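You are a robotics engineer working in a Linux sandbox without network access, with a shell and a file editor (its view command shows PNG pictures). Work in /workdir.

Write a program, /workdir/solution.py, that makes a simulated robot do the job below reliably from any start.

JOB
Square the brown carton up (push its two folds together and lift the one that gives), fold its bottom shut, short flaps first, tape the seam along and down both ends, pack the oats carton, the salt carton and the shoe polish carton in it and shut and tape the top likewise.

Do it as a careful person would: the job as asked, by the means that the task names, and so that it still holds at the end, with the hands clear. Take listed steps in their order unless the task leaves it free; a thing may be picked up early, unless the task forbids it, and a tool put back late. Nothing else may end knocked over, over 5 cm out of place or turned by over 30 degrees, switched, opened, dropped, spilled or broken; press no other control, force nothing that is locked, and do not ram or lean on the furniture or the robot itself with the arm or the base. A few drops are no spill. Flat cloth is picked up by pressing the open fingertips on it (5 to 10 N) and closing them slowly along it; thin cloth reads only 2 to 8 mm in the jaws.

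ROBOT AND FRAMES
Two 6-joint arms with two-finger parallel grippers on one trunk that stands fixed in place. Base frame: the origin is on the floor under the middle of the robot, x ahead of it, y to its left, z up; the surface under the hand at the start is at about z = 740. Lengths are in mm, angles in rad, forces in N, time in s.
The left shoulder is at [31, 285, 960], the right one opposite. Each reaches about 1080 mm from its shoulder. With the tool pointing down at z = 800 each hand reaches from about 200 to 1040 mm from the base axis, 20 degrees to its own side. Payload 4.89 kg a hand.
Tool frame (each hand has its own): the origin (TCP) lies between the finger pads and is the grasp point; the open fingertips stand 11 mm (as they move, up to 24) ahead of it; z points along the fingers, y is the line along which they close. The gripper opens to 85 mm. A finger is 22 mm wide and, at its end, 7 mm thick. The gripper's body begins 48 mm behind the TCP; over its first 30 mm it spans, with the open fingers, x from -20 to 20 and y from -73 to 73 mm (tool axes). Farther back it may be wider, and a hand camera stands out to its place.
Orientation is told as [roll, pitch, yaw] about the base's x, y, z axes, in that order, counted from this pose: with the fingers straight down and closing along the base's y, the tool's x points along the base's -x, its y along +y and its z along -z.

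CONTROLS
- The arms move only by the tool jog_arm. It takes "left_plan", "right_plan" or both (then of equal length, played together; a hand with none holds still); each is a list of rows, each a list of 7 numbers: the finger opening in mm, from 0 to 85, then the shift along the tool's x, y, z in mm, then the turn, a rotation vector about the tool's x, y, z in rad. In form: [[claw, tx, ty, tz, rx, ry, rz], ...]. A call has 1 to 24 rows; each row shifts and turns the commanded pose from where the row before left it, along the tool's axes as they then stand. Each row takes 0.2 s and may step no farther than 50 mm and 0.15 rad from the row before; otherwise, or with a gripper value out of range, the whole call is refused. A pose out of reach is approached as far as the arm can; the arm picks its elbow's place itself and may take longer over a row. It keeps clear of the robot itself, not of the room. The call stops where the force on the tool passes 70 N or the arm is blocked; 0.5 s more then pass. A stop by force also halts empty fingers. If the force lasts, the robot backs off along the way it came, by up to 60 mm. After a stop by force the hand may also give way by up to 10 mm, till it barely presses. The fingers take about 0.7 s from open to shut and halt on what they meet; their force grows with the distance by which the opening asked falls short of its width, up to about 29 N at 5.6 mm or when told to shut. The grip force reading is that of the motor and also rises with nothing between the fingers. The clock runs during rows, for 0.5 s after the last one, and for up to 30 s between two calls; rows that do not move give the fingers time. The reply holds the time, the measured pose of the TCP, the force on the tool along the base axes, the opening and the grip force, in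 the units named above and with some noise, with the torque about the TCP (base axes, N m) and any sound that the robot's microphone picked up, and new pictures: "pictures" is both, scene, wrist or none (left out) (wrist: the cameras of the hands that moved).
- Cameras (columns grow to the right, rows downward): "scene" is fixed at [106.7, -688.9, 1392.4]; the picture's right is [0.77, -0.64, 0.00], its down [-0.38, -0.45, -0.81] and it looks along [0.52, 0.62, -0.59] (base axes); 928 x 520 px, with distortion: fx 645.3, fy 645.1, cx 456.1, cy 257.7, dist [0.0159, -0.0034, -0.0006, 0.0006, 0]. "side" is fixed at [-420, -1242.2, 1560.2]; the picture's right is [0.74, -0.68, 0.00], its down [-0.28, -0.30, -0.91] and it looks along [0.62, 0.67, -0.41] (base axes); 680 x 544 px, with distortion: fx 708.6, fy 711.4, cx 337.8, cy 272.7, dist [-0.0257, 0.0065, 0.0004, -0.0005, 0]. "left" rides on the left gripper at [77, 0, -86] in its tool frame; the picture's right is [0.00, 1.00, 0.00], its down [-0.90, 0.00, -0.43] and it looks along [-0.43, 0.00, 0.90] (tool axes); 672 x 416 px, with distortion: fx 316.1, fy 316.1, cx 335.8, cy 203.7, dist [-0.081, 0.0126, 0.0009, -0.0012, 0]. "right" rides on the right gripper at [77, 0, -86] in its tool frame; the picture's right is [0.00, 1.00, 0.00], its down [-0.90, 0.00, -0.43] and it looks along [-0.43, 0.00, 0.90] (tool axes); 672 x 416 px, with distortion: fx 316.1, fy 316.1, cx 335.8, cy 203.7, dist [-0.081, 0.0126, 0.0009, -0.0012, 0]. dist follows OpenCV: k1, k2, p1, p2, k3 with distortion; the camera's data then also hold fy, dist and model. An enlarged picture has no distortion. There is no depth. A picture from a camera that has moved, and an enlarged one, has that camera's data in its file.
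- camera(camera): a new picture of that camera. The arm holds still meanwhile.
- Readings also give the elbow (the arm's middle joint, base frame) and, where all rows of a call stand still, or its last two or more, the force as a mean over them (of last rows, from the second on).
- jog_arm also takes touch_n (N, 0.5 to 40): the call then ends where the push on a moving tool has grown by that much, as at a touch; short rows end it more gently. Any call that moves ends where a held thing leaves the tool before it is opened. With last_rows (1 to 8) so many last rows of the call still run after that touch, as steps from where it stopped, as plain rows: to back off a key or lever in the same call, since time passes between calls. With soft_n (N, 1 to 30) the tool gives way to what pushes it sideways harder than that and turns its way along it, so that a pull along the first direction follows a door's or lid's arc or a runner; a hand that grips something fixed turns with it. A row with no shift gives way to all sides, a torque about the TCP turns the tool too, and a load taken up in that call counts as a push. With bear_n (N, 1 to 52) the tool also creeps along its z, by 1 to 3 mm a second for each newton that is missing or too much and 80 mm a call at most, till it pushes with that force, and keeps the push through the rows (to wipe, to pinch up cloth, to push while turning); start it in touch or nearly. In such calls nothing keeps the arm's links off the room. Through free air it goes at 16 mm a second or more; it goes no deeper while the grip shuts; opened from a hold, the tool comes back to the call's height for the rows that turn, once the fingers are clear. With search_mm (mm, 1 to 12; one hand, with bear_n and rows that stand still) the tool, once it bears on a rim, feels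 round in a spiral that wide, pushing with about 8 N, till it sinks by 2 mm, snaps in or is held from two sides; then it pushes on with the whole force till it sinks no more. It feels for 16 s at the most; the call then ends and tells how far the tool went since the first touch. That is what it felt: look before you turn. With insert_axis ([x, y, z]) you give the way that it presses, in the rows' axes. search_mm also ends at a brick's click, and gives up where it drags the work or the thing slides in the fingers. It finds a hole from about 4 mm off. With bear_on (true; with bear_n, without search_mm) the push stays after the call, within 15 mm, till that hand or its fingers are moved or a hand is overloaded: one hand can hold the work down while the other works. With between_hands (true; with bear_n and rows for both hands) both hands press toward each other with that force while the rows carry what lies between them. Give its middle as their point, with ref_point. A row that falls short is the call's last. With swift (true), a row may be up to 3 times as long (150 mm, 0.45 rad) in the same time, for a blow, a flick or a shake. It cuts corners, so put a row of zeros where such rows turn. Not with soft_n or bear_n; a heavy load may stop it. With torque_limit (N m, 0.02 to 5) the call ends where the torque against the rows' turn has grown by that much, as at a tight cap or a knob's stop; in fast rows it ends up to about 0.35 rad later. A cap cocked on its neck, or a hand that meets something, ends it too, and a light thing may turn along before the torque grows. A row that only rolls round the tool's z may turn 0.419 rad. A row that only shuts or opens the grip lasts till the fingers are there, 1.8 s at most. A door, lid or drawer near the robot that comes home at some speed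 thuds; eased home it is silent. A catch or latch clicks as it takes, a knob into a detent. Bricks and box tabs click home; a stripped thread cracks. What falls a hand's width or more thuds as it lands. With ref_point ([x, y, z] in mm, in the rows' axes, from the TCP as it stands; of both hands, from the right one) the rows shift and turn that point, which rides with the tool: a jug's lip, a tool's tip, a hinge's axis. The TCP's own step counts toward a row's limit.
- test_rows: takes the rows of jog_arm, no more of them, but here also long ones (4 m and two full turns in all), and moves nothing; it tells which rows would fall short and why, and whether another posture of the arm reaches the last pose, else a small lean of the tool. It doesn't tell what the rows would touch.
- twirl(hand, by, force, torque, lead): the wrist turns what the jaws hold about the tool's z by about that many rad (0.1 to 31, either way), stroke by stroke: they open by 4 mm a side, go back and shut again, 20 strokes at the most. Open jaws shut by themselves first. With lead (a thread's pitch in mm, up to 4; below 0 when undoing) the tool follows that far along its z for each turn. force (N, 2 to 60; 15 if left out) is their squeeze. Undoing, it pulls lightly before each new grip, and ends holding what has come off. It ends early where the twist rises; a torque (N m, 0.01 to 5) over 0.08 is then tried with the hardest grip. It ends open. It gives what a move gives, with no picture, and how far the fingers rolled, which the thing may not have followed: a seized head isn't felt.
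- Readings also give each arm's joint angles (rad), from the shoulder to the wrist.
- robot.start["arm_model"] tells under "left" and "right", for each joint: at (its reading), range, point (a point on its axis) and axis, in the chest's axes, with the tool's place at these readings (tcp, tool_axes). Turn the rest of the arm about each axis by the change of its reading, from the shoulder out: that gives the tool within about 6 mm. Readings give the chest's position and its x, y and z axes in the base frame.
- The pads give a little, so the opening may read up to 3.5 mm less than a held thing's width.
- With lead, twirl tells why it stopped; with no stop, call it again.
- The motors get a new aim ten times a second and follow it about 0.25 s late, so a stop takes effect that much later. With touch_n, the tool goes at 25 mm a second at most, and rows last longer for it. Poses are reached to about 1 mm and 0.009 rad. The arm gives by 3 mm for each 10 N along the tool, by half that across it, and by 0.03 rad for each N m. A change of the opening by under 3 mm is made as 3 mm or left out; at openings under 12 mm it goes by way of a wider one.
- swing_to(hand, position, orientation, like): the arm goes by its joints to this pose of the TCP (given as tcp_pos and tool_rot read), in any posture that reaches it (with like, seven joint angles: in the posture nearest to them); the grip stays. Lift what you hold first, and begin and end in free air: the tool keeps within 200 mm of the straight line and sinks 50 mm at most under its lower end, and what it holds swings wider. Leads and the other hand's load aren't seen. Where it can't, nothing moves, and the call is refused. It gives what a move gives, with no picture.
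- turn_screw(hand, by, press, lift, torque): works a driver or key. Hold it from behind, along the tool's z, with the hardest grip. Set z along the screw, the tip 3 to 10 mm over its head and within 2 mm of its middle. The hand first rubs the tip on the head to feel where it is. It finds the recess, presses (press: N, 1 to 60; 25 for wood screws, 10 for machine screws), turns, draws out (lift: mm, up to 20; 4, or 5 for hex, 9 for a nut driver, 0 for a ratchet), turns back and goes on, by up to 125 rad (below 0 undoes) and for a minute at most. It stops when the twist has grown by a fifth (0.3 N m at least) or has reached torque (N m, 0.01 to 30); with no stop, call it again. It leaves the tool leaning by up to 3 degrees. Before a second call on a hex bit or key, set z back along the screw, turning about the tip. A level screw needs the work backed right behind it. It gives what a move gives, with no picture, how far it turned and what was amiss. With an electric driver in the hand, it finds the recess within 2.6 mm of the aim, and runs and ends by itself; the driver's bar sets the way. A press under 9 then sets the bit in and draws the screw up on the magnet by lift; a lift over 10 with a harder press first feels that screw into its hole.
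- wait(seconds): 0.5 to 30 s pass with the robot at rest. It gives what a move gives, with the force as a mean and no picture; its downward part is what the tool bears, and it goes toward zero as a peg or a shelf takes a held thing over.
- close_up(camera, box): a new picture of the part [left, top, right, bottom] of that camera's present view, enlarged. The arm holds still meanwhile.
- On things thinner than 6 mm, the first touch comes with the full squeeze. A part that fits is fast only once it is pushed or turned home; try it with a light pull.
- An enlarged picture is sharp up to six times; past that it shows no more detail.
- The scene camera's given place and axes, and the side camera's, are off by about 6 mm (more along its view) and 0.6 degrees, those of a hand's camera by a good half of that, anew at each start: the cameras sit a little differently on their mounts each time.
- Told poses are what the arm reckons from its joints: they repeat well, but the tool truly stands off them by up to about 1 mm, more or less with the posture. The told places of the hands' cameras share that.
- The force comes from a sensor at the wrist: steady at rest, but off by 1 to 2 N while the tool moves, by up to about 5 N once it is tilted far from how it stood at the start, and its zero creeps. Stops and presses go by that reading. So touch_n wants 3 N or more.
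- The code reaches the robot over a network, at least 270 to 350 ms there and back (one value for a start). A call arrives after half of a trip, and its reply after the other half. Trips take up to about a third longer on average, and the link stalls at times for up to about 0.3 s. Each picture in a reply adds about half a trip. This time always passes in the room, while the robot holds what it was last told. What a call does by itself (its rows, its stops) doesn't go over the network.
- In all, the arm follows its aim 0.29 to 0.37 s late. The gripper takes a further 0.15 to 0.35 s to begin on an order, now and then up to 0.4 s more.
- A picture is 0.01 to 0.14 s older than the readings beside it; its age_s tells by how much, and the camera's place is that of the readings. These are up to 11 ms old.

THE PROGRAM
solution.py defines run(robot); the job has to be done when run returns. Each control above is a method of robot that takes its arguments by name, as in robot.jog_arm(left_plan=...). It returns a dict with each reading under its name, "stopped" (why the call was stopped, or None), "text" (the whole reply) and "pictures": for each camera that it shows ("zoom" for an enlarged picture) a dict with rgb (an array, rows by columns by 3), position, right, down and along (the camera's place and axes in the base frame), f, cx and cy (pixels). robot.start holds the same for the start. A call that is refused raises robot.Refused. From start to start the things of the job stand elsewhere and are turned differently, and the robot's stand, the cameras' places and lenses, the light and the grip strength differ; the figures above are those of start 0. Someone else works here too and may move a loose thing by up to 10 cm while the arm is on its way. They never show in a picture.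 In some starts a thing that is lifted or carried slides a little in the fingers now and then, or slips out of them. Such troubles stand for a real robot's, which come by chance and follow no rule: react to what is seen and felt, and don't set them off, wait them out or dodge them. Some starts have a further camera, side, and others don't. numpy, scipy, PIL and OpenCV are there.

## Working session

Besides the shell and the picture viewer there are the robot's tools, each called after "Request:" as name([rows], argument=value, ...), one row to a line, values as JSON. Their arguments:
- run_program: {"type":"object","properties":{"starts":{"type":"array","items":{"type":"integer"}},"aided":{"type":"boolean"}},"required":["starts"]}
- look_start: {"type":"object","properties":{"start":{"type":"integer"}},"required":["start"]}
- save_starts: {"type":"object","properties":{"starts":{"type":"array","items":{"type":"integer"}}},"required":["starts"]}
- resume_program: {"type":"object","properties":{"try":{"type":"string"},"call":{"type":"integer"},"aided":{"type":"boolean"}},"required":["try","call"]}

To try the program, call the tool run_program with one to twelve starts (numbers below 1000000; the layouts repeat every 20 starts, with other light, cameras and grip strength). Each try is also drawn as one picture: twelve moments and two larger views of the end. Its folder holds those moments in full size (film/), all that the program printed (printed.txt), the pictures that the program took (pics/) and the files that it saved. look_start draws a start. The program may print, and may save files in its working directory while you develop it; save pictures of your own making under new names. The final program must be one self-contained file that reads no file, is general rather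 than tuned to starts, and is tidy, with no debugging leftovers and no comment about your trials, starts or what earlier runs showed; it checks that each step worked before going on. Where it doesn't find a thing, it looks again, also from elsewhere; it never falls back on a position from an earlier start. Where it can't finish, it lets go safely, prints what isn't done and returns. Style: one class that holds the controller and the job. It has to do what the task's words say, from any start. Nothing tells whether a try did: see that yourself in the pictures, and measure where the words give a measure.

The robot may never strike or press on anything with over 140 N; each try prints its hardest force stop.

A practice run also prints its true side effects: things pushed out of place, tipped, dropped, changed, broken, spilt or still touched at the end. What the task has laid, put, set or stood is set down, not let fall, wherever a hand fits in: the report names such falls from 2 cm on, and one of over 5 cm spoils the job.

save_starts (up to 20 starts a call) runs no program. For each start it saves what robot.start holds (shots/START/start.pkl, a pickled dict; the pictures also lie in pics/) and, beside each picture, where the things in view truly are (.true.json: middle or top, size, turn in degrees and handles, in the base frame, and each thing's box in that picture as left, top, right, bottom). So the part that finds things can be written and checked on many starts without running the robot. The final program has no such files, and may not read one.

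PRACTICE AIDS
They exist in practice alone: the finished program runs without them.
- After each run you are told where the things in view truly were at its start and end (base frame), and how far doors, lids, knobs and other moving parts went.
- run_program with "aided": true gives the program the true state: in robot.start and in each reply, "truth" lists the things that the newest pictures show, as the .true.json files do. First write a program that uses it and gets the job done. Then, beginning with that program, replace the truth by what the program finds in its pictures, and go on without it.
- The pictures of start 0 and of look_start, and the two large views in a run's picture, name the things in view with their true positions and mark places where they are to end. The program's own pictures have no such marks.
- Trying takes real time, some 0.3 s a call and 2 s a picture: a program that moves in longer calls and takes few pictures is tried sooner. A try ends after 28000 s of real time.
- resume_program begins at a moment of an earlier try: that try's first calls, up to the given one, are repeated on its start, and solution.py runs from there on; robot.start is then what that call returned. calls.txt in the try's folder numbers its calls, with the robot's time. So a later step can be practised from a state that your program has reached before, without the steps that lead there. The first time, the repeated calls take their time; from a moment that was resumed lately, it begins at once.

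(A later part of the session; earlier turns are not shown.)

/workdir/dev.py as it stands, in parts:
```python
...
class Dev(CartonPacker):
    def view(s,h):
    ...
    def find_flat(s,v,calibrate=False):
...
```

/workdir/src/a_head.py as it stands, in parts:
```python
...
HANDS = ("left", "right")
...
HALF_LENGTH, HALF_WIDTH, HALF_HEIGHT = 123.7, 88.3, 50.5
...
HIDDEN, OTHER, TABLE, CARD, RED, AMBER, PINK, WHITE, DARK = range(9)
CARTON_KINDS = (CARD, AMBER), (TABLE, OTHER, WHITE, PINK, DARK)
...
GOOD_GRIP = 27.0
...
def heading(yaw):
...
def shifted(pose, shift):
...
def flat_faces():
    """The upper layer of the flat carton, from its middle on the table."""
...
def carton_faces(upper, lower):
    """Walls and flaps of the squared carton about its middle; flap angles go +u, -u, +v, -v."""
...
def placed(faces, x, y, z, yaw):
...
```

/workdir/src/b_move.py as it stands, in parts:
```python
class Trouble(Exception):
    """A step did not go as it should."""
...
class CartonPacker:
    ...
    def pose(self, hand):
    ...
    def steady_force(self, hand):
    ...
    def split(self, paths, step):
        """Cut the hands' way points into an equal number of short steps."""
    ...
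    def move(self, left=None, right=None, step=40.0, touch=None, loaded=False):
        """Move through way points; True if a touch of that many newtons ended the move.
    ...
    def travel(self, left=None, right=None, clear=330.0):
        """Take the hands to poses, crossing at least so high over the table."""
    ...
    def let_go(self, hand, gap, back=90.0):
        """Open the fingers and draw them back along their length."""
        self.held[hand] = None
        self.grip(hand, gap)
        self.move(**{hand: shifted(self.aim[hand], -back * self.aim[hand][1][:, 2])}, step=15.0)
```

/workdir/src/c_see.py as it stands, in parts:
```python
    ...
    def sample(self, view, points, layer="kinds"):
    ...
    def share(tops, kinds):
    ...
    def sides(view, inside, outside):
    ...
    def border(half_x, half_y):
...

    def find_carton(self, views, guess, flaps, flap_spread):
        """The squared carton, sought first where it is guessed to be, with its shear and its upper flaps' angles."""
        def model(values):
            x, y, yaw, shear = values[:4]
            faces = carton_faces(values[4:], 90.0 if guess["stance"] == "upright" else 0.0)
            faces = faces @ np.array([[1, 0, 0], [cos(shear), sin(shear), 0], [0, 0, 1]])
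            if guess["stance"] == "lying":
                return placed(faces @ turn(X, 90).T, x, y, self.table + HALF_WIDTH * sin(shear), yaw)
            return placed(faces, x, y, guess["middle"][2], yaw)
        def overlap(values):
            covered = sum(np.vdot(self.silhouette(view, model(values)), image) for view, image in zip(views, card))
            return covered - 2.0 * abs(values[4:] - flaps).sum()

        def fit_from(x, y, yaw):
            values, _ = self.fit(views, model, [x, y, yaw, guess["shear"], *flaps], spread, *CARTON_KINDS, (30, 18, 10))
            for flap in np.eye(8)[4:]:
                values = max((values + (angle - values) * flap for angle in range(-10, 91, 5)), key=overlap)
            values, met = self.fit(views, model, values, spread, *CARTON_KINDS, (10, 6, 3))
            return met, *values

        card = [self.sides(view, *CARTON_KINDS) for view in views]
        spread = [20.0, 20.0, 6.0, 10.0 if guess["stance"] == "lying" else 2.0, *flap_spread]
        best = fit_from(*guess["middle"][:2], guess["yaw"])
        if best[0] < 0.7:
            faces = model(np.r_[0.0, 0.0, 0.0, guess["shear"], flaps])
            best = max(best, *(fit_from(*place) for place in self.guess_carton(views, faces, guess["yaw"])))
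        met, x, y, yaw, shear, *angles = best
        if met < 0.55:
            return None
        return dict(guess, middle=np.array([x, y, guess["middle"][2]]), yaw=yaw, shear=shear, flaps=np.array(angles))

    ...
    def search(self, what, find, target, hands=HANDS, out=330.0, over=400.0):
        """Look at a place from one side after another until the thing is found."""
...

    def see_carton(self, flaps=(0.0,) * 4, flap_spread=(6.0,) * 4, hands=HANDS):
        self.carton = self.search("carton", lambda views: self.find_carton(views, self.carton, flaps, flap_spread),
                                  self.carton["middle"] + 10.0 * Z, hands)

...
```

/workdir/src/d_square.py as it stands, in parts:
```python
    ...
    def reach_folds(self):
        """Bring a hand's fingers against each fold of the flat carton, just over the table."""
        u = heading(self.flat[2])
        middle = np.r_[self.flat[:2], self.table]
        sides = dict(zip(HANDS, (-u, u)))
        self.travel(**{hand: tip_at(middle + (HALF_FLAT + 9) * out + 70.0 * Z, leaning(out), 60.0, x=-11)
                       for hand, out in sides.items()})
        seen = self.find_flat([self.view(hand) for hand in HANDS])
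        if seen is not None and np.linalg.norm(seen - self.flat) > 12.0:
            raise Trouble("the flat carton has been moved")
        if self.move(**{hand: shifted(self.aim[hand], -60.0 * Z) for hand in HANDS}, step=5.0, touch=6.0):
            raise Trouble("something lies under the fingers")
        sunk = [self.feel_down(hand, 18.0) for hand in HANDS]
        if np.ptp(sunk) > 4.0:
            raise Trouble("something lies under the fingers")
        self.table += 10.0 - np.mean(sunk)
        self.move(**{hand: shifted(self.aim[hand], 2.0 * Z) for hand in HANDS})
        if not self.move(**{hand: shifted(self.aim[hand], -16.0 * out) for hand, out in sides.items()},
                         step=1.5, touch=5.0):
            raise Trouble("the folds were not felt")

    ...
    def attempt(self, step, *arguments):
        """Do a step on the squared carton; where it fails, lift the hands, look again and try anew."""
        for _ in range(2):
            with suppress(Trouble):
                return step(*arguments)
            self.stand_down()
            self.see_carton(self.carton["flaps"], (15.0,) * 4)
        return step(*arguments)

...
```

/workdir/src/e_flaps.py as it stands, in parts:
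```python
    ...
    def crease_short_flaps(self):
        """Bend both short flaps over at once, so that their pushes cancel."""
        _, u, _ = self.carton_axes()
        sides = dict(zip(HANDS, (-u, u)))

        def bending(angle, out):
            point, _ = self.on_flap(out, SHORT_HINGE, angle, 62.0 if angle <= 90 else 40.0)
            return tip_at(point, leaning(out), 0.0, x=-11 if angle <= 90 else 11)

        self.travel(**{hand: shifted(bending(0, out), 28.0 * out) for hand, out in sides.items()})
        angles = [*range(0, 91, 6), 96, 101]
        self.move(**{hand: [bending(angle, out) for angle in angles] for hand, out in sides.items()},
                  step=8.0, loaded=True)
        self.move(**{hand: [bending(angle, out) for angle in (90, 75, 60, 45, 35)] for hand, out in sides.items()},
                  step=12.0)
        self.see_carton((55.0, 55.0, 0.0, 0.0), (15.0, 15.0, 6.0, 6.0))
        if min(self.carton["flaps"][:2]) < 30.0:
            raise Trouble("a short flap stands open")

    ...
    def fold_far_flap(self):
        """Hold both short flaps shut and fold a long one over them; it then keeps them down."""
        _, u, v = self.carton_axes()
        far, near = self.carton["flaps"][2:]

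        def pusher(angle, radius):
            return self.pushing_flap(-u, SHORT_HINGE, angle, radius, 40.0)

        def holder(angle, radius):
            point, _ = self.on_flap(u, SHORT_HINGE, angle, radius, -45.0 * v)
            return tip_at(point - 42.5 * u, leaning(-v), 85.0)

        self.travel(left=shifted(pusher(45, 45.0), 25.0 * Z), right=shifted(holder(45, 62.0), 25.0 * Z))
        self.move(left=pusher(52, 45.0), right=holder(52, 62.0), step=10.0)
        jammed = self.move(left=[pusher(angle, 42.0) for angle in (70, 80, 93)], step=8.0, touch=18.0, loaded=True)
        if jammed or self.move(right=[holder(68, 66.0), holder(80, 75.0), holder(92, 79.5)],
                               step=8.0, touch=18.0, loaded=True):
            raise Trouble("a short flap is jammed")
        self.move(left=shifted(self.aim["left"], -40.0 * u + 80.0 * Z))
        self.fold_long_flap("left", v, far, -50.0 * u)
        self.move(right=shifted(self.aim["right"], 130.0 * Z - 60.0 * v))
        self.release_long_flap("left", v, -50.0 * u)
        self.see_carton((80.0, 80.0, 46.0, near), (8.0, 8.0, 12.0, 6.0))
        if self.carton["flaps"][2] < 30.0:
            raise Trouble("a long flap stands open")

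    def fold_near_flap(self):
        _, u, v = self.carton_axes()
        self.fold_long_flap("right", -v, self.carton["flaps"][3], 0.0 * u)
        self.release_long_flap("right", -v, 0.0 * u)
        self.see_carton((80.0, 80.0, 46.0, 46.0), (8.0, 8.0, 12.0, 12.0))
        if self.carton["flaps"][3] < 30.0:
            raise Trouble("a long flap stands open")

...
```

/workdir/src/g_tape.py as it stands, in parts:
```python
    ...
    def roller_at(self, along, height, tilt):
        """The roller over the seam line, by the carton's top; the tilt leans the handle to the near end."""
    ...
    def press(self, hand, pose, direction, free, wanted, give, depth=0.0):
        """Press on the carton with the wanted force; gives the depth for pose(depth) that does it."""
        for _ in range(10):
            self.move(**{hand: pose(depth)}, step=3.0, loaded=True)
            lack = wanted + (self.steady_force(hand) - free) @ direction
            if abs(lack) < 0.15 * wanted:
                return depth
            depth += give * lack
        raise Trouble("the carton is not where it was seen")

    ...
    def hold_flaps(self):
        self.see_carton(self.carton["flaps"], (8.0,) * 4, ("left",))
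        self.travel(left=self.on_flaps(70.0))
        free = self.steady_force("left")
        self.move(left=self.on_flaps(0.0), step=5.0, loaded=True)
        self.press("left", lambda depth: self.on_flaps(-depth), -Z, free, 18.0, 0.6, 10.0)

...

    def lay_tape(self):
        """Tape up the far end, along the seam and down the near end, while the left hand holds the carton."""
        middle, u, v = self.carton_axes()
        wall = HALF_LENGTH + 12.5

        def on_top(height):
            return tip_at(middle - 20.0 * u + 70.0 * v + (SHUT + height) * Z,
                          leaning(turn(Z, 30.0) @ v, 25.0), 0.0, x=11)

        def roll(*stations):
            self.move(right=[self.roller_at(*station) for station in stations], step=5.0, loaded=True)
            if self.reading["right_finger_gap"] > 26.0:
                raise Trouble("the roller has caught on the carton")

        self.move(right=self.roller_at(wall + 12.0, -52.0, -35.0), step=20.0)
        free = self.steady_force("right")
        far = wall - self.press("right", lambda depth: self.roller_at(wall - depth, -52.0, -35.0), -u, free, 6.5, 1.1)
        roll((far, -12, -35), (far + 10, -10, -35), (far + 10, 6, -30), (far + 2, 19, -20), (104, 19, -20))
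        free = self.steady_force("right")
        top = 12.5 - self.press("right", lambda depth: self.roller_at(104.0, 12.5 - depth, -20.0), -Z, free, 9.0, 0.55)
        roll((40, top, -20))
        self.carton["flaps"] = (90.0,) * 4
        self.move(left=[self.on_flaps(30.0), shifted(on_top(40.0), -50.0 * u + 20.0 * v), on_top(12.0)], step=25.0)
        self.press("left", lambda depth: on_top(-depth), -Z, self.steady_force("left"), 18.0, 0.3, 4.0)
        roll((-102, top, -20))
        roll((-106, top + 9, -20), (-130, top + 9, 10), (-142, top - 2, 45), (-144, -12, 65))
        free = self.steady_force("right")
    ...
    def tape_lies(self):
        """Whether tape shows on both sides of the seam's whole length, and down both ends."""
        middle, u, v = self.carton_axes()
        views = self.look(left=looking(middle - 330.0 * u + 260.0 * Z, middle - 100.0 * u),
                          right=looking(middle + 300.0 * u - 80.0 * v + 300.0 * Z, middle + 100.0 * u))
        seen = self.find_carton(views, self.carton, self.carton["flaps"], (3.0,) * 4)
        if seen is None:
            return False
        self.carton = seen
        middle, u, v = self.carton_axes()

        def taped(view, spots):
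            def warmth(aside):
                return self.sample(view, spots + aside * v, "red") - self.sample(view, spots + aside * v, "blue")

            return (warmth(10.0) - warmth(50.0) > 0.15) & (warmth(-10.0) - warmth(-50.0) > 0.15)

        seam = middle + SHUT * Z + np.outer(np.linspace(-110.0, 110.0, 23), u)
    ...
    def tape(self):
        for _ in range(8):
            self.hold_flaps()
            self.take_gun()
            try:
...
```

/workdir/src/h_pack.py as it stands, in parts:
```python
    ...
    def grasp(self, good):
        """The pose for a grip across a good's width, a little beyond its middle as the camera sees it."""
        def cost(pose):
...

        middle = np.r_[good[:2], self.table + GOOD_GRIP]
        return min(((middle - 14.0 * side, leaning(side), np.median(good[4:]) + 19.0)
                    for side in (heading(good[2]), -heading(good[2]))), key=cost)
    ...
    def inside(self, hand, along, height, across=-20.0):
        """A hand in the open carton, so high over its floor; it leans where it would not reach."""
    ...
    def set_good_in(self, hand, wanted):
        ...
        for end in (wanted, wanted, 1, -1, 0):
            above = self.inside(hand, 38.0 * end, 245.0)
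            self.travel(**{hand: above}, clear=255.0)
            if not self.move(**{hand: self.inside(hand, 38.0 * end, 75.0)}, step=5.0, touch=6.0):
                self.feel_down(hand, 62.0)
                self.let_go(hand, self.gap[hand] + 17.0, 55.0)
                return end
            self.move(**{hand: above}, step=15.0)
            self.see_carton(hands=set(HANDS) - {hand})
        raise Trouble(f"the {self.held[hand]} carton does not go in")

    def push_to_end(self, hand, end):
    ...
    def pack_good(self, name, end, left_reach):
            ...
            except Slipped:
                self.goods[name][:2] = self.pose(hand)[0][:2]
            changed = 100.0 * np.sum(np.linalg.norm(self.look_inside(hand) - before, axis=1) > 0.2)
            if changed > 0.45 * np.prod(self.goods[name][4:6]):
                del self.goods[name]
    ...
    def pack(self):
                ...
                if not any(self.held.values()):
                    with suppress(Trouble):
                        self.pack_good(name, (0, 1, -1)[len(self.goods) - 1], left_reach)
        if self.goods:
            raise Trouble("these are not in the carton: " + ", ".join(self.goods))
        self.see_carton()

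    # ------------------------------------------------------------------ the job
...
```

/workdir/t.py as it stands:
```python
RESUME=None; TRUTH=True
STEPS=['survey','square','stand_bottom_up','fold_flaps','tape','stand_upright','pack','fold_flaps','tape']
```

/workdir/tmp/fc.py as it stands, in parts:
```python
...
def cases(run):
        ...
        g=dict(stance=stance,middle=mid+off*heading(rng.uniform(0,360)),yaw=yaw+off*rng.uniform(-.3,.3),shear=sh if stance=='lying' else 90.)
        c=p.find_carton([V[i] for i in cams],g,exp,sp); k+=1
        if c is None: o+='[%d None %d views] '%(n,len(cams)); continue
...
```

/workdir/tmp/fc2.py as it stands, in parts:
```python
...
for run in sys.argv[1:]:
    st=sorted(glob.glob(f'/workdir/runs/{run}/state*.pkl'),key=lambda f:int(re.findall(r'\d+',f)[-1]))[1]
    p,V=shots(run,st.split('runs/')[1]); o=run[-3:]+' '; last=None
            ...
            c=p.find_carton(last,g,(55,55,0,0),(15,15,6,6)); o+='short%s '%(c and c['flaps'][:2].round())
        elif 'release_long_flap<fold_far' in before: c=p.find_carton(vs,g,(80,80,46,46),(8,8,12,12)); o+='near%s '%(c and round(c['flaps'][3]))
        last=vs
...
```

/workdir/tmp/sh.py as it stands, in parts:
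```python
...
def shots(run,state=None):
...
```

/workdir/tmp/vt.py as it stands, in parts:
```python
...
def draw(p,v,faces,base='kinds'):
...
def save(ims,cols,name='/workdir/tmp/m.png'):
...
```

```bash
cd /workdir; sed -i 's/card = \[self.sides(view, \*CARTON_KINDS) for view in views\]/card = [self.sides(view, CARD, CARTON_KINDS[1]) for view in views]/; s/return covered - 2.0 \* abs(values\[4:\] - flaps).sum()/return covered - 8.0 * abs(values[4:] - flaps).sum()/' src/c_see.py
cd tmp; export OMP_NUM_THREADS=1 OPENBLAS_NUM_THREADS=1; (python fc2.py 079_start14{0,1,2,3,4,5,6,7,8,9} > a.txt) & (python fc.py 0 079_start14{0,1,2,3,4,5,6,7,8,9} > b.txt); wait; cat a.txt b.txt; ls -d /workdir/runs/0[67]* | tr '\n' ' ' | sed 's#/workdir/runs/##g' | cut -c1-1500
```

```text
140 far2 short[1. 1.] near-1 
141 far1 short[1. 0.] near-1 far0 short[ 1. -0.] near-1 
142 far2 short[1. 0.] near-2 
143 far2 short[1. 1.] near-1 far2 short[1. 1.] near-1 
144 far1 short[1. 0.] near-1 far1 short[ 1. -0.] near0 
145 far1 short[ 1. -0.] near0 far2 short[ 1. -1.] near0 
146 far1 short[1. 1.] near-1 far0 short[1. 0.] near0 
147 far1 short[0. 0.] near-1 far1 short[ 1. -0.] near-1 
148 far1 short[1. 0.] near-1 far1 short[ 1. -1.] near-1 near2 
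149 far1 short[1. 0.] near-1 far1 short[ 1. -1.] near0 
140 s50(52) 45(46) 44(44)  10 in 3s
141 s55(54) 46(46) 49(49) s46(46) 45(45) 44(44)  15 in 6s
142 s45(44) 47(47) 42(42)  9 in 3s
143 s45(46) 44(45) 40(42) s45(45) 52(52) 44(44)  15 in 14s
144 s47(46) 45(45) 43(43) s41(41) 46(46) 45(45)  15 in 5s
145 s47(47) 46(46) 44(44) s41(41) 45(45) 45(45)  15 in 4s
146 s51(51) 46(53) 44(44) s41(41) 45(46) 45(44)  15 in 5s
147 s45(45) 45(45) 43(43) s46(45) 47(46) 43(43)  15 in 5s
148 s41(41) 47(46) 48(48) s41(41) 69(14) 73(39) 44(44)  17 in 9s
149 s28(44) 46(46) 44(44) s41(41) 45(45) 48(47)  15 in 5s
060_start120 061_start127 062_start120 063_start127 064_start135 065_start135 066_start135 067_start139 068_start135 069_start135 070_start135 071_start135 072_start139 073_start123 074_start139 075_start130 076_start127 077_start139 078_start127 079_start140 079_start141 079_start142 079_start143 079_start144 079_start145 079_start146 079_start147 079_start148 079_start149 
```

```bash
cd /workdir/tmp; cat > f149.py <<'E'
from fc import *
ims=[]
for run,want in (('079_start149','crease'),('079_start148','release_long_flap<fold_far')):
    st=sorted(glob.glob(f'/workdir/runs/{run}/state*.pkl'),key=lambda f:int(re.findall(r'\d+',f)[-1]))[1]
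    p,V=shots(run,st.split('runs/')[1]); C=[c for c in cases(run) if want in c[-2]]
    n,cams,stance,mid,yaw,sh,fl,tc,ty,before,tr=C[0 if want=='crease' else 1]
    F=p.fit
    def fit(*a):
        r=F(*a); print(np.array(a[2]),'->',r[0],'%.2f'%r[1]); return r
    p.fit=fit
    c=p.find_carton([V[i] for i in cams],dict(stance=stance,middle=mid,yaw=yaw,shear=90.),*(((55,55,0,0),(15,15,6,6)) if want=='crease' else ((80,80,46,0),(8,8,12,6)))); print(tr)
    for i in cams:
        ims.append(cv2.resize(draw(p,V[i],[placed(carton_faces(c['flaps'],90. if stance=='upright' else 0.),*c['middle'],c['yaw'])],'rgb')[0:300,180:500],None,fx=1.5,fy=1.5,interpolation=cv2.INTER_CUBIC))
save(ims,2)
E
python f149.py
```

```text
[ 600.9 -180.7  -44.3   90.    55.    55.     0.     0. ] -> [ 600.8 -180.9  -44.3   88.9   43.    50.3    0.7    0.2] 0.91
[ 600.8 -180.9  -44.3   88.9   55.    55.     0.     0. ] -> [ 601.  -180.7  -44.2   88.9   27.6   47.9    0.9   -0.1] 0.92
c[ 600.  -180.5  876. ] y-44.0 t90 bw=91 lb=50 lw=89 rb=50 rw=89 
[ 581.  -246.6  -44.8   90.    80.    80.    46.     0. ] -> [ 580.4 -245.8  -44.7   89.5   76.    80.    81.    -0.9] 0.75
[ 580.4 -245.8  -44.7   89.5   80.    80.    50.     0. ] -> [ 581.2 -246.6  -44.8   88.7   77.    73.5   69.4   -1. ] 0.71
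c[ 578. -247.  792.] y-45.0 t90 bb=90 bw=90 fb=90 ft=44 lb=90 lt=87 lw=90 rb=90 rt=87 rw=90 
```

View /workdir/tmp/m.png

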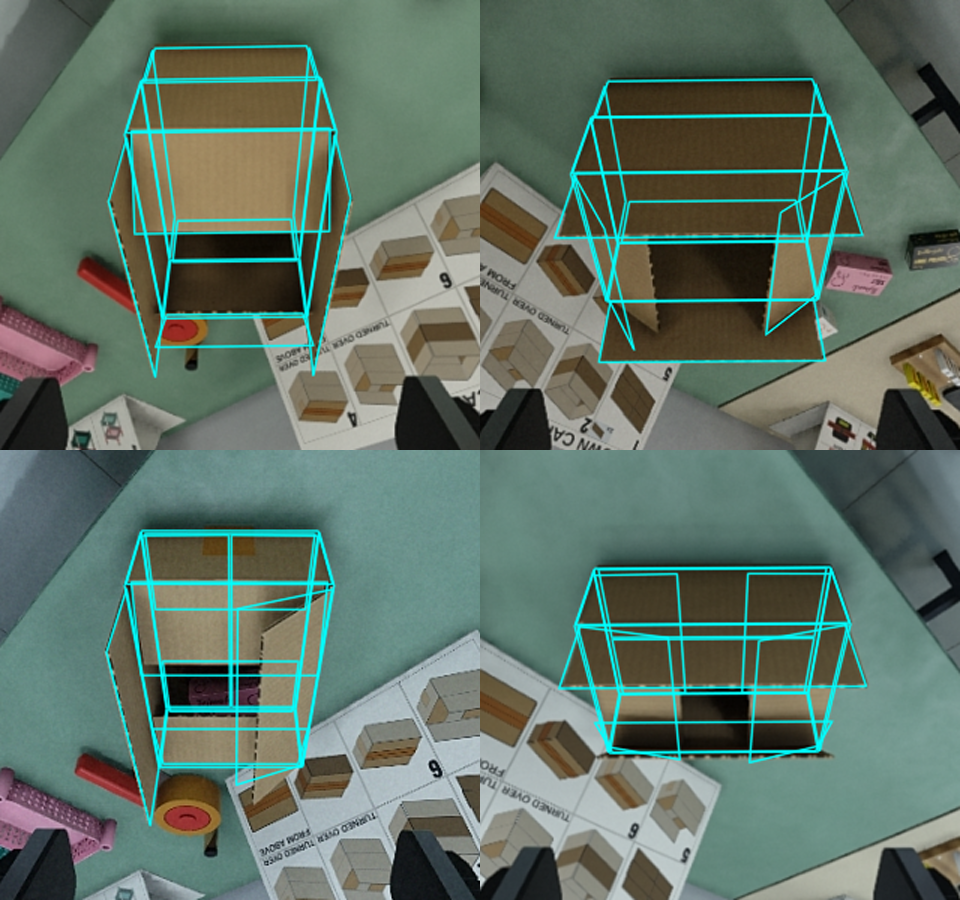

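```bash
cd /workdir; python - <<'E'
import re
f='src/c_see.py'; s=open(f).read()
old=s[s.index('        def fit_from(x, y, yaw):'):s.index('        best = fit_from(')]
new='''        def fit_from(x, y, yaw):
            values = [x, y, yaw, guess["shear"], *flaps]
            values, _ = self.fit(views, model, values, spread + 4 * [6.0], *CARTON_KINDS, (30, 18, 10))
            for flap in np.eye(8)[4:]:
                values = max((values + (angle - values) * flap for angle in range(-12, 91, 3)), key=overlap)
            values, met = self.fit(views, model, values, spread + 4 * [1.5], *CARTON_KINDS, (10, 6, 3))
            return met, *values

        card = [self.sides(view, CARD, CARTON_KINDS[1]) for view in views]
        spread = [20.0, 20.0, 6.0, 10.0 if guess["stance"] == "lying" else 2.0]
'''
s=s.replace(old,new).replace('def find_carton(self, views, guess, flaps, flap_spread):','def find_carton(self, views, guess, flaps):')
s=s.replace('''    def see_carton(self, flaps=(0.0,) * 4, flap_spread=(6.0,) * 4, hands=HANDS):
        self.carton = self.search("carton", lambda views: self.find_carton(views, self.carton, flaps, flap_spread),
''','''    def see_carton(self, flaps=(0.0,) * 4, hands=HANDS):
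        self.carton = self.search("carton", lambda views: self.find_carton(views, self.carton, flaps),
''')
open(f,'w').write(s)
def sub(f,*pairs):
    s=open(f).read()
    for a,b in pairs:
        assert a in s,(f,a); s=s.replace(a,b)
    open(f,'w').write(s)
sub('src/d_square.py',('self.see_carton(self.carton["flaps"], (15.0,) * 4)','self.see_carton(self.carton["flaps"])'))
sub('src/e_flaps.py',('(55.0, 55.0, 0.0, 0.0), (15.0, 15.0, 6.0, 6.0))','(50.0, 50.0, 0.0, 0.0))'),
 ('(80.0, 80.0, 46.0, near), (8.0, 8.0, 12.0, 6.0))','(85.0, 85.0, 45.0, near))'),('(80.0, 80.0, 46.0, 46.0), (8.0, 8.0, 12.0, 12.0))','(85.0, 85.0, 45.0, 45.0))'),('< 30.0:','< 20.0:'))
sub('src/g_tape.py',('self.carton["flaps"], (8.0,) * 4, ("left",))','self.carton["flaps"], ("left",))'),('self.carton["flaps"], (3.0,) * 4)','self.carton["flaps"])'))
sub('tmp/fc.py',(',g,exp,sp)',',g,exp)'),('(55,55,0,0)','(50,50,0,0)'),('(80,80,46,0)','(85,85,45,0)'),('(80,80,46,46)','(85,85,45,45)'),("        if chk:","        if abs(fl).max()<12 and abs(c['flaps']-fl).max()>3: o+='[%d %s %s] '%(n,c['flaps'],fl)\n        if chk:"))
sub('tmp/fc2.py',('(80,80,46,0),(8,8,12,6)','(85,85,45,0)'),('(55,55,0,0),(15,15,6,6)','(50,50,0,0)'),('(80,80,46,46),(8,8,12,12)','(85,85,45,45)'))
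E
cd tmp; export OMP_NUM_THREADS=1 OPENBLAS_NUM_THREADS=1; (python fc2.py 079_start14{0,1,2,3,4,5,6,7,8,9} > a.txt) & (python fc.py 0 079_start14{0,1,2,3,4,5,6,7,8,9} > b.txt); wait; cat a.txt b.txt
```

```text
140 far2 short[1. 0.] near-1 
141 far1 short[1. 0.] near-1 far1 short[ 1. -0.] near-1 
142 far2 short[1. 0.] near-2 
143 far2 short[1. 1.] near-1 far2 short[1. 1.] near-1 
144 far1 short[1. 0.] near-1 far2 short[ 1. -0.] near0 
145 far1 short[ 1. -0.] near0 far2 short[ 2. -1.] near0 
146 far1 short[1. 0.] near-1 far0 short[1. 0.] near0 
147 far0 short[0. 0.] near-1 far1 short[ 1. -0.] near-1 
148 far1 short[1. 0.] near-1 far1 short[ 1. -1.] near-1 near6 
149 far1 short[1. 1.] near-1 far1 short[ 1. -1.] near0 
140 [28 [-0.5 31.1  0.1 -1.2] [-0.6  0.5 -0.3 -2.2]] s50(52) 45(46) 44(44)  10 in 3s
141 [36 [-0.8 31.2  2.5 -0.3] [-1.   1.7  1.9 -1.2]] s51(54) 46(46) 46(49) s50(46) 45(45) 44(44)  15 in 6s
142 s48(44) 47(47) 41(42)  9 in 4s
143 s51(46) 45(45) 48(42) s50(45) 52(52) 44(44)  15 in 17s
144 s51(46) 45(45) 42(43) s50(41) 45(46) 43(45)  15 in 6s
145 s51(47) 46(46) 44(44) s50(41) 45(45) 45(45)  15 in 6s
146 [28 [ 0.5 -2.7  3.5 -0.2] [ 0.3 -2.6  3.8 -4.1]] s51(51) 46(53) 45(44) s51(41) 46(46) 45(44)  15 in 6s
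147 s50(45) 45(45) 43(43) s51(45) 47(46) 43(43)  15 in 7s
148 s51(41) 49(46) 45(48) s51(41) 45(14) 50(39) 45(44)  17 in 11s
149 s51(44) 46(46) 43(44) s50(41) 45(45) 46(47)  15 in 7s
```

```bash
cd /workdir/tmp; cat > hov.py <<'E'
from sh import *
import re
ims=[]
for k in range(140,150):
    run='079_start%d'%k
    st=sorted(glob.glob(f'/workdir/runs/{run}/state*.pkl'),key=lambda f:int(re.findall(r'\d+',f)[-1]))[0]
    p,V=shots(run,st.split('runs/')[1])
    for m in re.finditer(r'(\d+) see flat None \[([^\]]*)\]',open(f'/workdir/runs/{run}/moves.txt').read()):
        n=int(m[1]); f=np.array(m[2].split(),float); vs=[V[n-1],V[n]]
        model=lambda v:placed(flat_faces(),v[0],v[1],p.table,v[2]); o=''
        for off in ((0,0,0),(15,0,0),(0,15,0),(40,0,0),(0,40,0),(80,0,0),(0,0,15)):
            v,met=p.fit(vs,model,f+off,[15.,15.,5.],(CARD,),(TABLE,OTHER,WHITE,PINK),(30,18,10,5))
            o+=' %.2f/%.0f'%(met,np.linalg.norm(v-f))
        print(k,o)
        if k in(141,145): ims+=[draw(p,v,[model(f)],'rgb') for v in vs]
save(ims,2)
E
python hov.py
```

```text
140  0.44/2 0.44/2 0.44/1 0.20/41 0.03/40 0.19/82 0.41/2
141  0.32/0 0.37/1 0.37/1 0.20/41 0.09/44 0.18/81 0.35/1
142  0.42/2 0.44/1 0.40/1 0.23/40 0.00/40 0.23/78 0.41/2
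143  0.49/1 0.53/1 0.47/1 0.33/34 0.03/35 0.00/80 0.46/1
144  0.31/1 0.26/1 0.26/1 0.17/41 0.00/40 0.20/80 0.32/2
145  0.57/0 0.56/0 0.57/0 0.32/38 0.00/40 0.19/75 0.58/1
146  0.38/1 0.40/1 0.40/1 0.20/42 0.00/40 0.16/82 0.42/1
147  0.34/3 0.33/3 0.35/3 0.24/42 0.00/40 0.19/80 0.35/3
148  0.44/1 0.42/1 0.42/1 0.23/39 0.00/40 0.20/79 0.45/1
149  0.39/1 0.37/1 0.38/1 0.21/41 0.00/40 0.21/81 0.38/0
```

View /workdir/tmp/m.png

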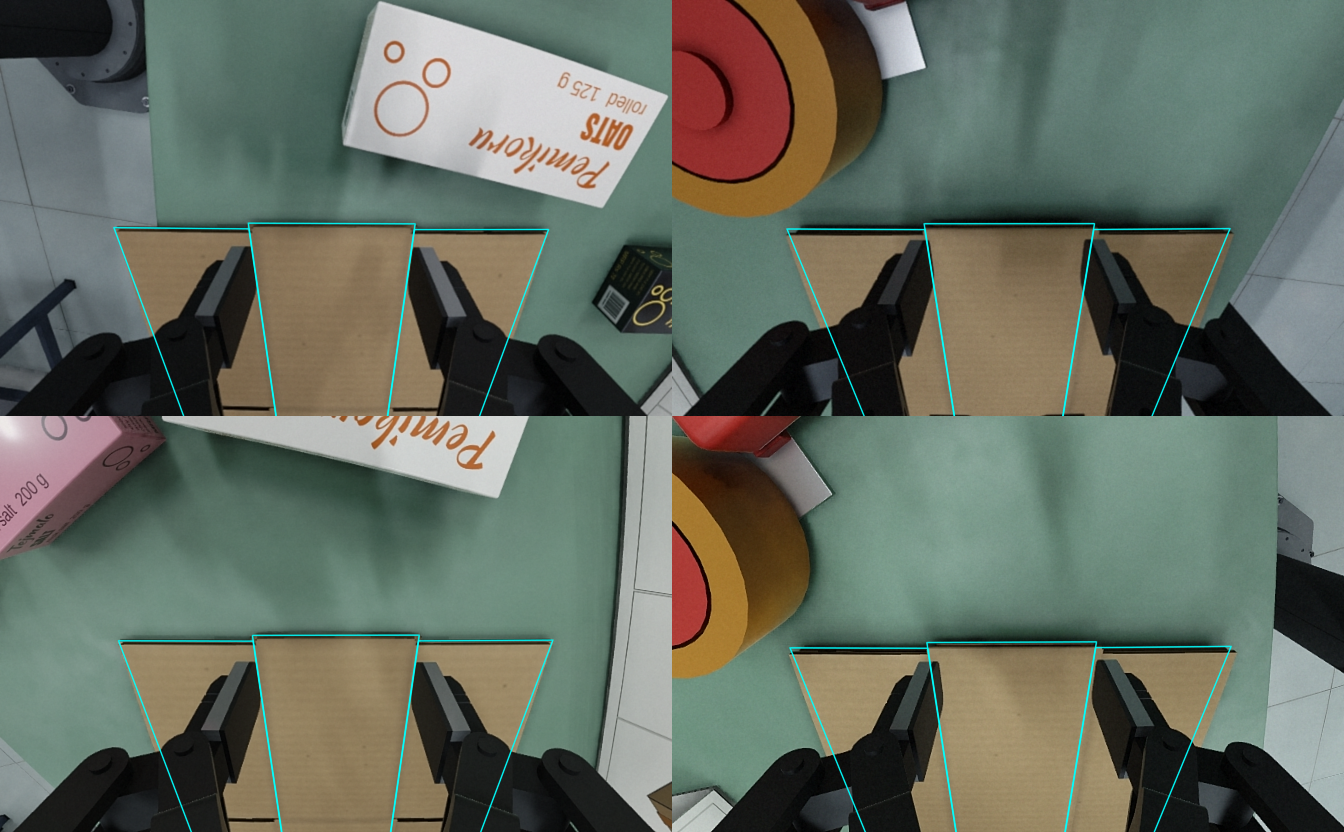

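```bash
cd /workdir/tmp; python - <<'E'
s=open('hov.py').read()
s=s.replace('''            v,met=p.fit(vs,model,f+off,[15.,15.,5.],(CARD,),(TABLE,OTHER,WHITE,PINK),(30,18,10,5))
            o+=' %.2f/%.0f'%(met,np.linalg.norm(v-f))''','''            g=f+off; rim=placed(p.border(195,128),g[0],g[1],p.table+6,g[2])
            o+=' %.2f'%p.share(np.concatenate([p.sample(v,rim) for v in vs]),(CARD,))''').replace('(15,0,0),(0,15,0)','(8,0,0),(0,8,0),(15,0,0),(-15,0,0),(0,15,0),(25,0,0),(-25,0,0)').replace('(0,0,15)','(0,0,5)')
open('hov.py','w').write(s)
E
python hov.py
```

```text
140  1.00 0.91 0.93 0.84 0.87 0.40 0.69 0.78 0.49 0.30 0.33 0.73
141  1.00 0.93 0.93 0.76 0.89 0.44 0.51 0.80 0.46 0.22 0.19 0.70
142  1.00 0.91 1.00 0.82 0.84 0.64 0.76 0.53 0.68 0.26 0.19 0.73
143  1.00 0.91 1.00 0.66 0.82 0.57 0.27 0.35 0.19 0.22 0.12 0.72
144  1.00 0.93 0.83 0.81 0.93 0.39 0.76 0.79 0.65 0.28 0.50 0.66
145  1.00 0.91 1.00 0.83 0.67 0.65 0.78 0.37 0.44 0.23 0.14 0.75
146  1.00 0.94 1.00 0.81 0.87 0.47 0.77 0.75 0.66 0.28 0.51 0.76
147  1.00 0.92 0.78 0.82 0.92 0.48 0.74 0.78 0.65 0.30 0.52 0.70
148  1.00 0.91 0.98 0.82 0.65 0.48 0.76 0.54 0.56 0.22 0.19 0.67
149  1.00 0.93 0.86 0.84 0.93 0.44 0.77 0.78 0.67 0.27 0.38 0.71
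```

```bash
cd /workdir; cat > tmp/sub.py <<'E'
def sub(f,*pairs):
    s=open('/workdir/'+f).read()
    for a,b in pairs:
        assert s.count(a)==1,(f,s.count(a),a); s=s.replace(a,b)
    open('/workdir/'+f,'w').write(s)
E
PYTHONPATH=tmp python - <<'E'
from sub import sub
sub('src/d_square.py',('''        seen = self.find_flat([self.view(hand) for hand in HANDS])
        if seen is not None and np.linalg.norm(seen - self.flat) > 12.0:
''','''        rim = placed(self.border(195, 128), *middle + 6.0 * Z, self.flat[2])
        if self.share(np.concatenate([self.sample(self.view(hand), rim) for hand in HANDS]), CARD) < 0.88:
'''))
sub('src/b_move.py',('''        """Open the fingers and draw them back along their length."""''','''        """Open the fingers and draw them back along their length, as far as the arm can."""'''),
('''        self.move(**{hand: shifted(self.aim[hand], -back * self.aim[hand][1][:, 2])}, step=15.0)''',
'''        with suppress(Trouble):
            self.move(**{hand: shifted(self.aim[hand], -back * self.aim[hand][1][:, 2])}, step=15.0)'''))
sub('src/g_tape.py',('''        for _ in range(10):
            self.move(**{hand: pose(depth)}, step=3.0, loaded=True)
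            lack = wanted + (self.steady_force(hand) - free) @ direction
            if abs(lack) < 0.15 * wanted:
                return depth
            depth += give * lack
''','''        lack = 0.0
        for _ in range(10):
            self.move(**{hand: pose(depth)}, step=3.0, loaded=True)
            lacked, lack = lack, wanted + (self.steady_force(hand) - free) @ direction
            if abs(lack) < 0.18 * wanted:
                return depth
            if lack * lacked < 0.0:
                give *= 0.55
            depth += give * lack
'''),
('''    def lay_tape(self):''','''    def roll_on_wall(self, side, tilt, heights):
        """Roll the tape on along an end wall, pressing evenly; gives the roller's last place along the seam."""
        free, depth, wall = self.steady_force("right"), 0.0, HALF_LENGTH + 12.5
        for height in heights:
            depth = self.press("right", lambda depth: self.roller_at(side * (wall - depth), height, tilt),
                               -side * heading(self.carton["yaw"]), free, 6.5, 0.9, depth)
        return side * (wall - depth)

    def lay_tape(self):'''),
('''        wall = HALF_LENGTH + 12.5

        def on_top''','''
        def on_top'''),
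('''        self.move(right=self.roller_at(wall + 12.0, -52.0, -35.0), step=20.0)
        free = self.steady_force("right")
        far = wall - self.press("right", lambda depth: self.roller_at(wall - depth, -52.0, -35.0), -u, free, 6.5, 1.1)
''','''        self.move(right=self.roller_at(HALF_LENGTH + 24.5, -52.0, -35.0), step=20.0)
        far = self.roll_on_wall(1, -35.0, (-52.0, -30.0))
'''),
('''        free = self.steady_force("right")
        near = self.press("right", lambda depth: self.roller_at(depth - wall, -12.0, 65.0), u, free, 6.5, 0.8) - wall
        roll((near, -52, 65))
''','''        near = self.roll_on_wall(-1, 65.0, (-12.0, -32.0, -52.0))
'''),
('''            self.hold_flaps()
''','''            self.attempt(self.hold_flaps)
'''))
sub('src/h_pack.py',('''        """The pose for a grip across a good's width, a little beyond its middle as the camera sees it."""''',
'''        """The pose for a grip across a good's width; a long one is taken off its middle, to fit in the carton."""'''),
('''        middle = np.r_[good[:2], self.table + GOOD_GRIP]
        return min(((middle - 14.0 * side,''','''        middle, off = np.r_[good[:2], self.table + GOOD_GRIP], max(good[4] / 2 - 51.0, 0.0)
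        return min(((middle - off * side,'''),
('''            above = self.inside(hand, 38.0 * end, 245.0)
            self.travel(**{hand: above}, clear=255.0)
            if not self.move(**{hand: self.inside(hand, 38.0 * end, 75.0)}, step=5.0, touch=6.0):
''','''            above, *way = (self.inside(hand, 38.0 * end, height) for height in (325.0, 245.0, 75.0))
            self.travel(**{hand: above})
            if not self.move(**{hand: way}, step=5.5, touch=6.0):
'''),
('''            self.move(**{hand: above}, step=15.0)
            self.see_carton(hands=set(HANDS) - {hand})
        raise Trouble(f"the {self.held[hand]} carton does not go in")
''','''            self.move(**{hand: [way[0], above]}, step=15.0)
            self.see_carton(hands=set(HANDS) - {hand})
        self.put_good_back(hand)
        raise Trouble("a good does not go in")

    def put_good_back(self, hand):
        position, axes, gap = self.grasp(self.goods[self.held[hand]])
        self.travel(**{hand: (position + 140.0 * Z, axes)})
        self.move(**{hand: (position - 4.0 * Z, axes)}, step=4.0, touch=8.0)
        self.let_go(hand, gap)
'''),
('''                self.goods[name][:2] = self.pose(hand)[0][:2]
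''','''                self.goods[name][:2] = self.pose(hand)[0][:2]
            self.see_carton(hands=(other,))
'''),
('''            raise Trouble("these are not in the carton: " + ", ".join(self.goods))
        self.see_carton()
''','''            raise Trouble("these are not in the carton: " + ", ".join(self.goods))
        self.see_carton()
'''))
E
cp tmp/t_full.py t.py; ./mk.sh dev.py t.py; cat lint.py | head -30
```

```text
import ast,builtins,symtable,re,sys
src=open('solution.py').read(); g={}; exec(compile(src,'solution.py','exec'),g)
def walk(t):
    for s in t.get_symbols():
        if t.get_name()!='top' and s.is_global() and s.is_referenced() and s.get_name() not in g and not hasattr(builtins,s.get_name()): print('undefined',s.get_name(),'in',t.get_name())
    for c in t.get_children(): walk(c)
walk(symtable.symtable(src,'solution.py','exec'))
T=ast.parse(src); C=g['CartonPacker']
A=[n for n in ast.walk(T) if isinstance(n,ast.Attribute) and isinstance(n.value,ast.Name) and n.value.id=='self']
st={n.attr for n in A if isinstance(n.ctx,ast.Store)}
for n in A:
    if n.attr not in st and not hasattr(C,n.attr): print('no attr',n.attr,n.lineno)
import inspect
for n in ast.walk(T):
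    if isinstance(n,ast.Call) and n.func in A and hasattr(C,n.func.attr) and not any(isinstance(a,ast.Starred) for a in n.args) and all(k.arg for k in n.keywords):
        f=inspect.getattr_static(C,n.func.attr); k=0 if isinstance(f,staticmethod) else 1
        try: inspect.signature(getattr(C,n.func.attr)).bind(*[0]*(len(n.args)+k),**{x.arg:0 for x in n.keywords})
        except TypeError as e: print('call',n.func.attr,n.lineno,e)
```

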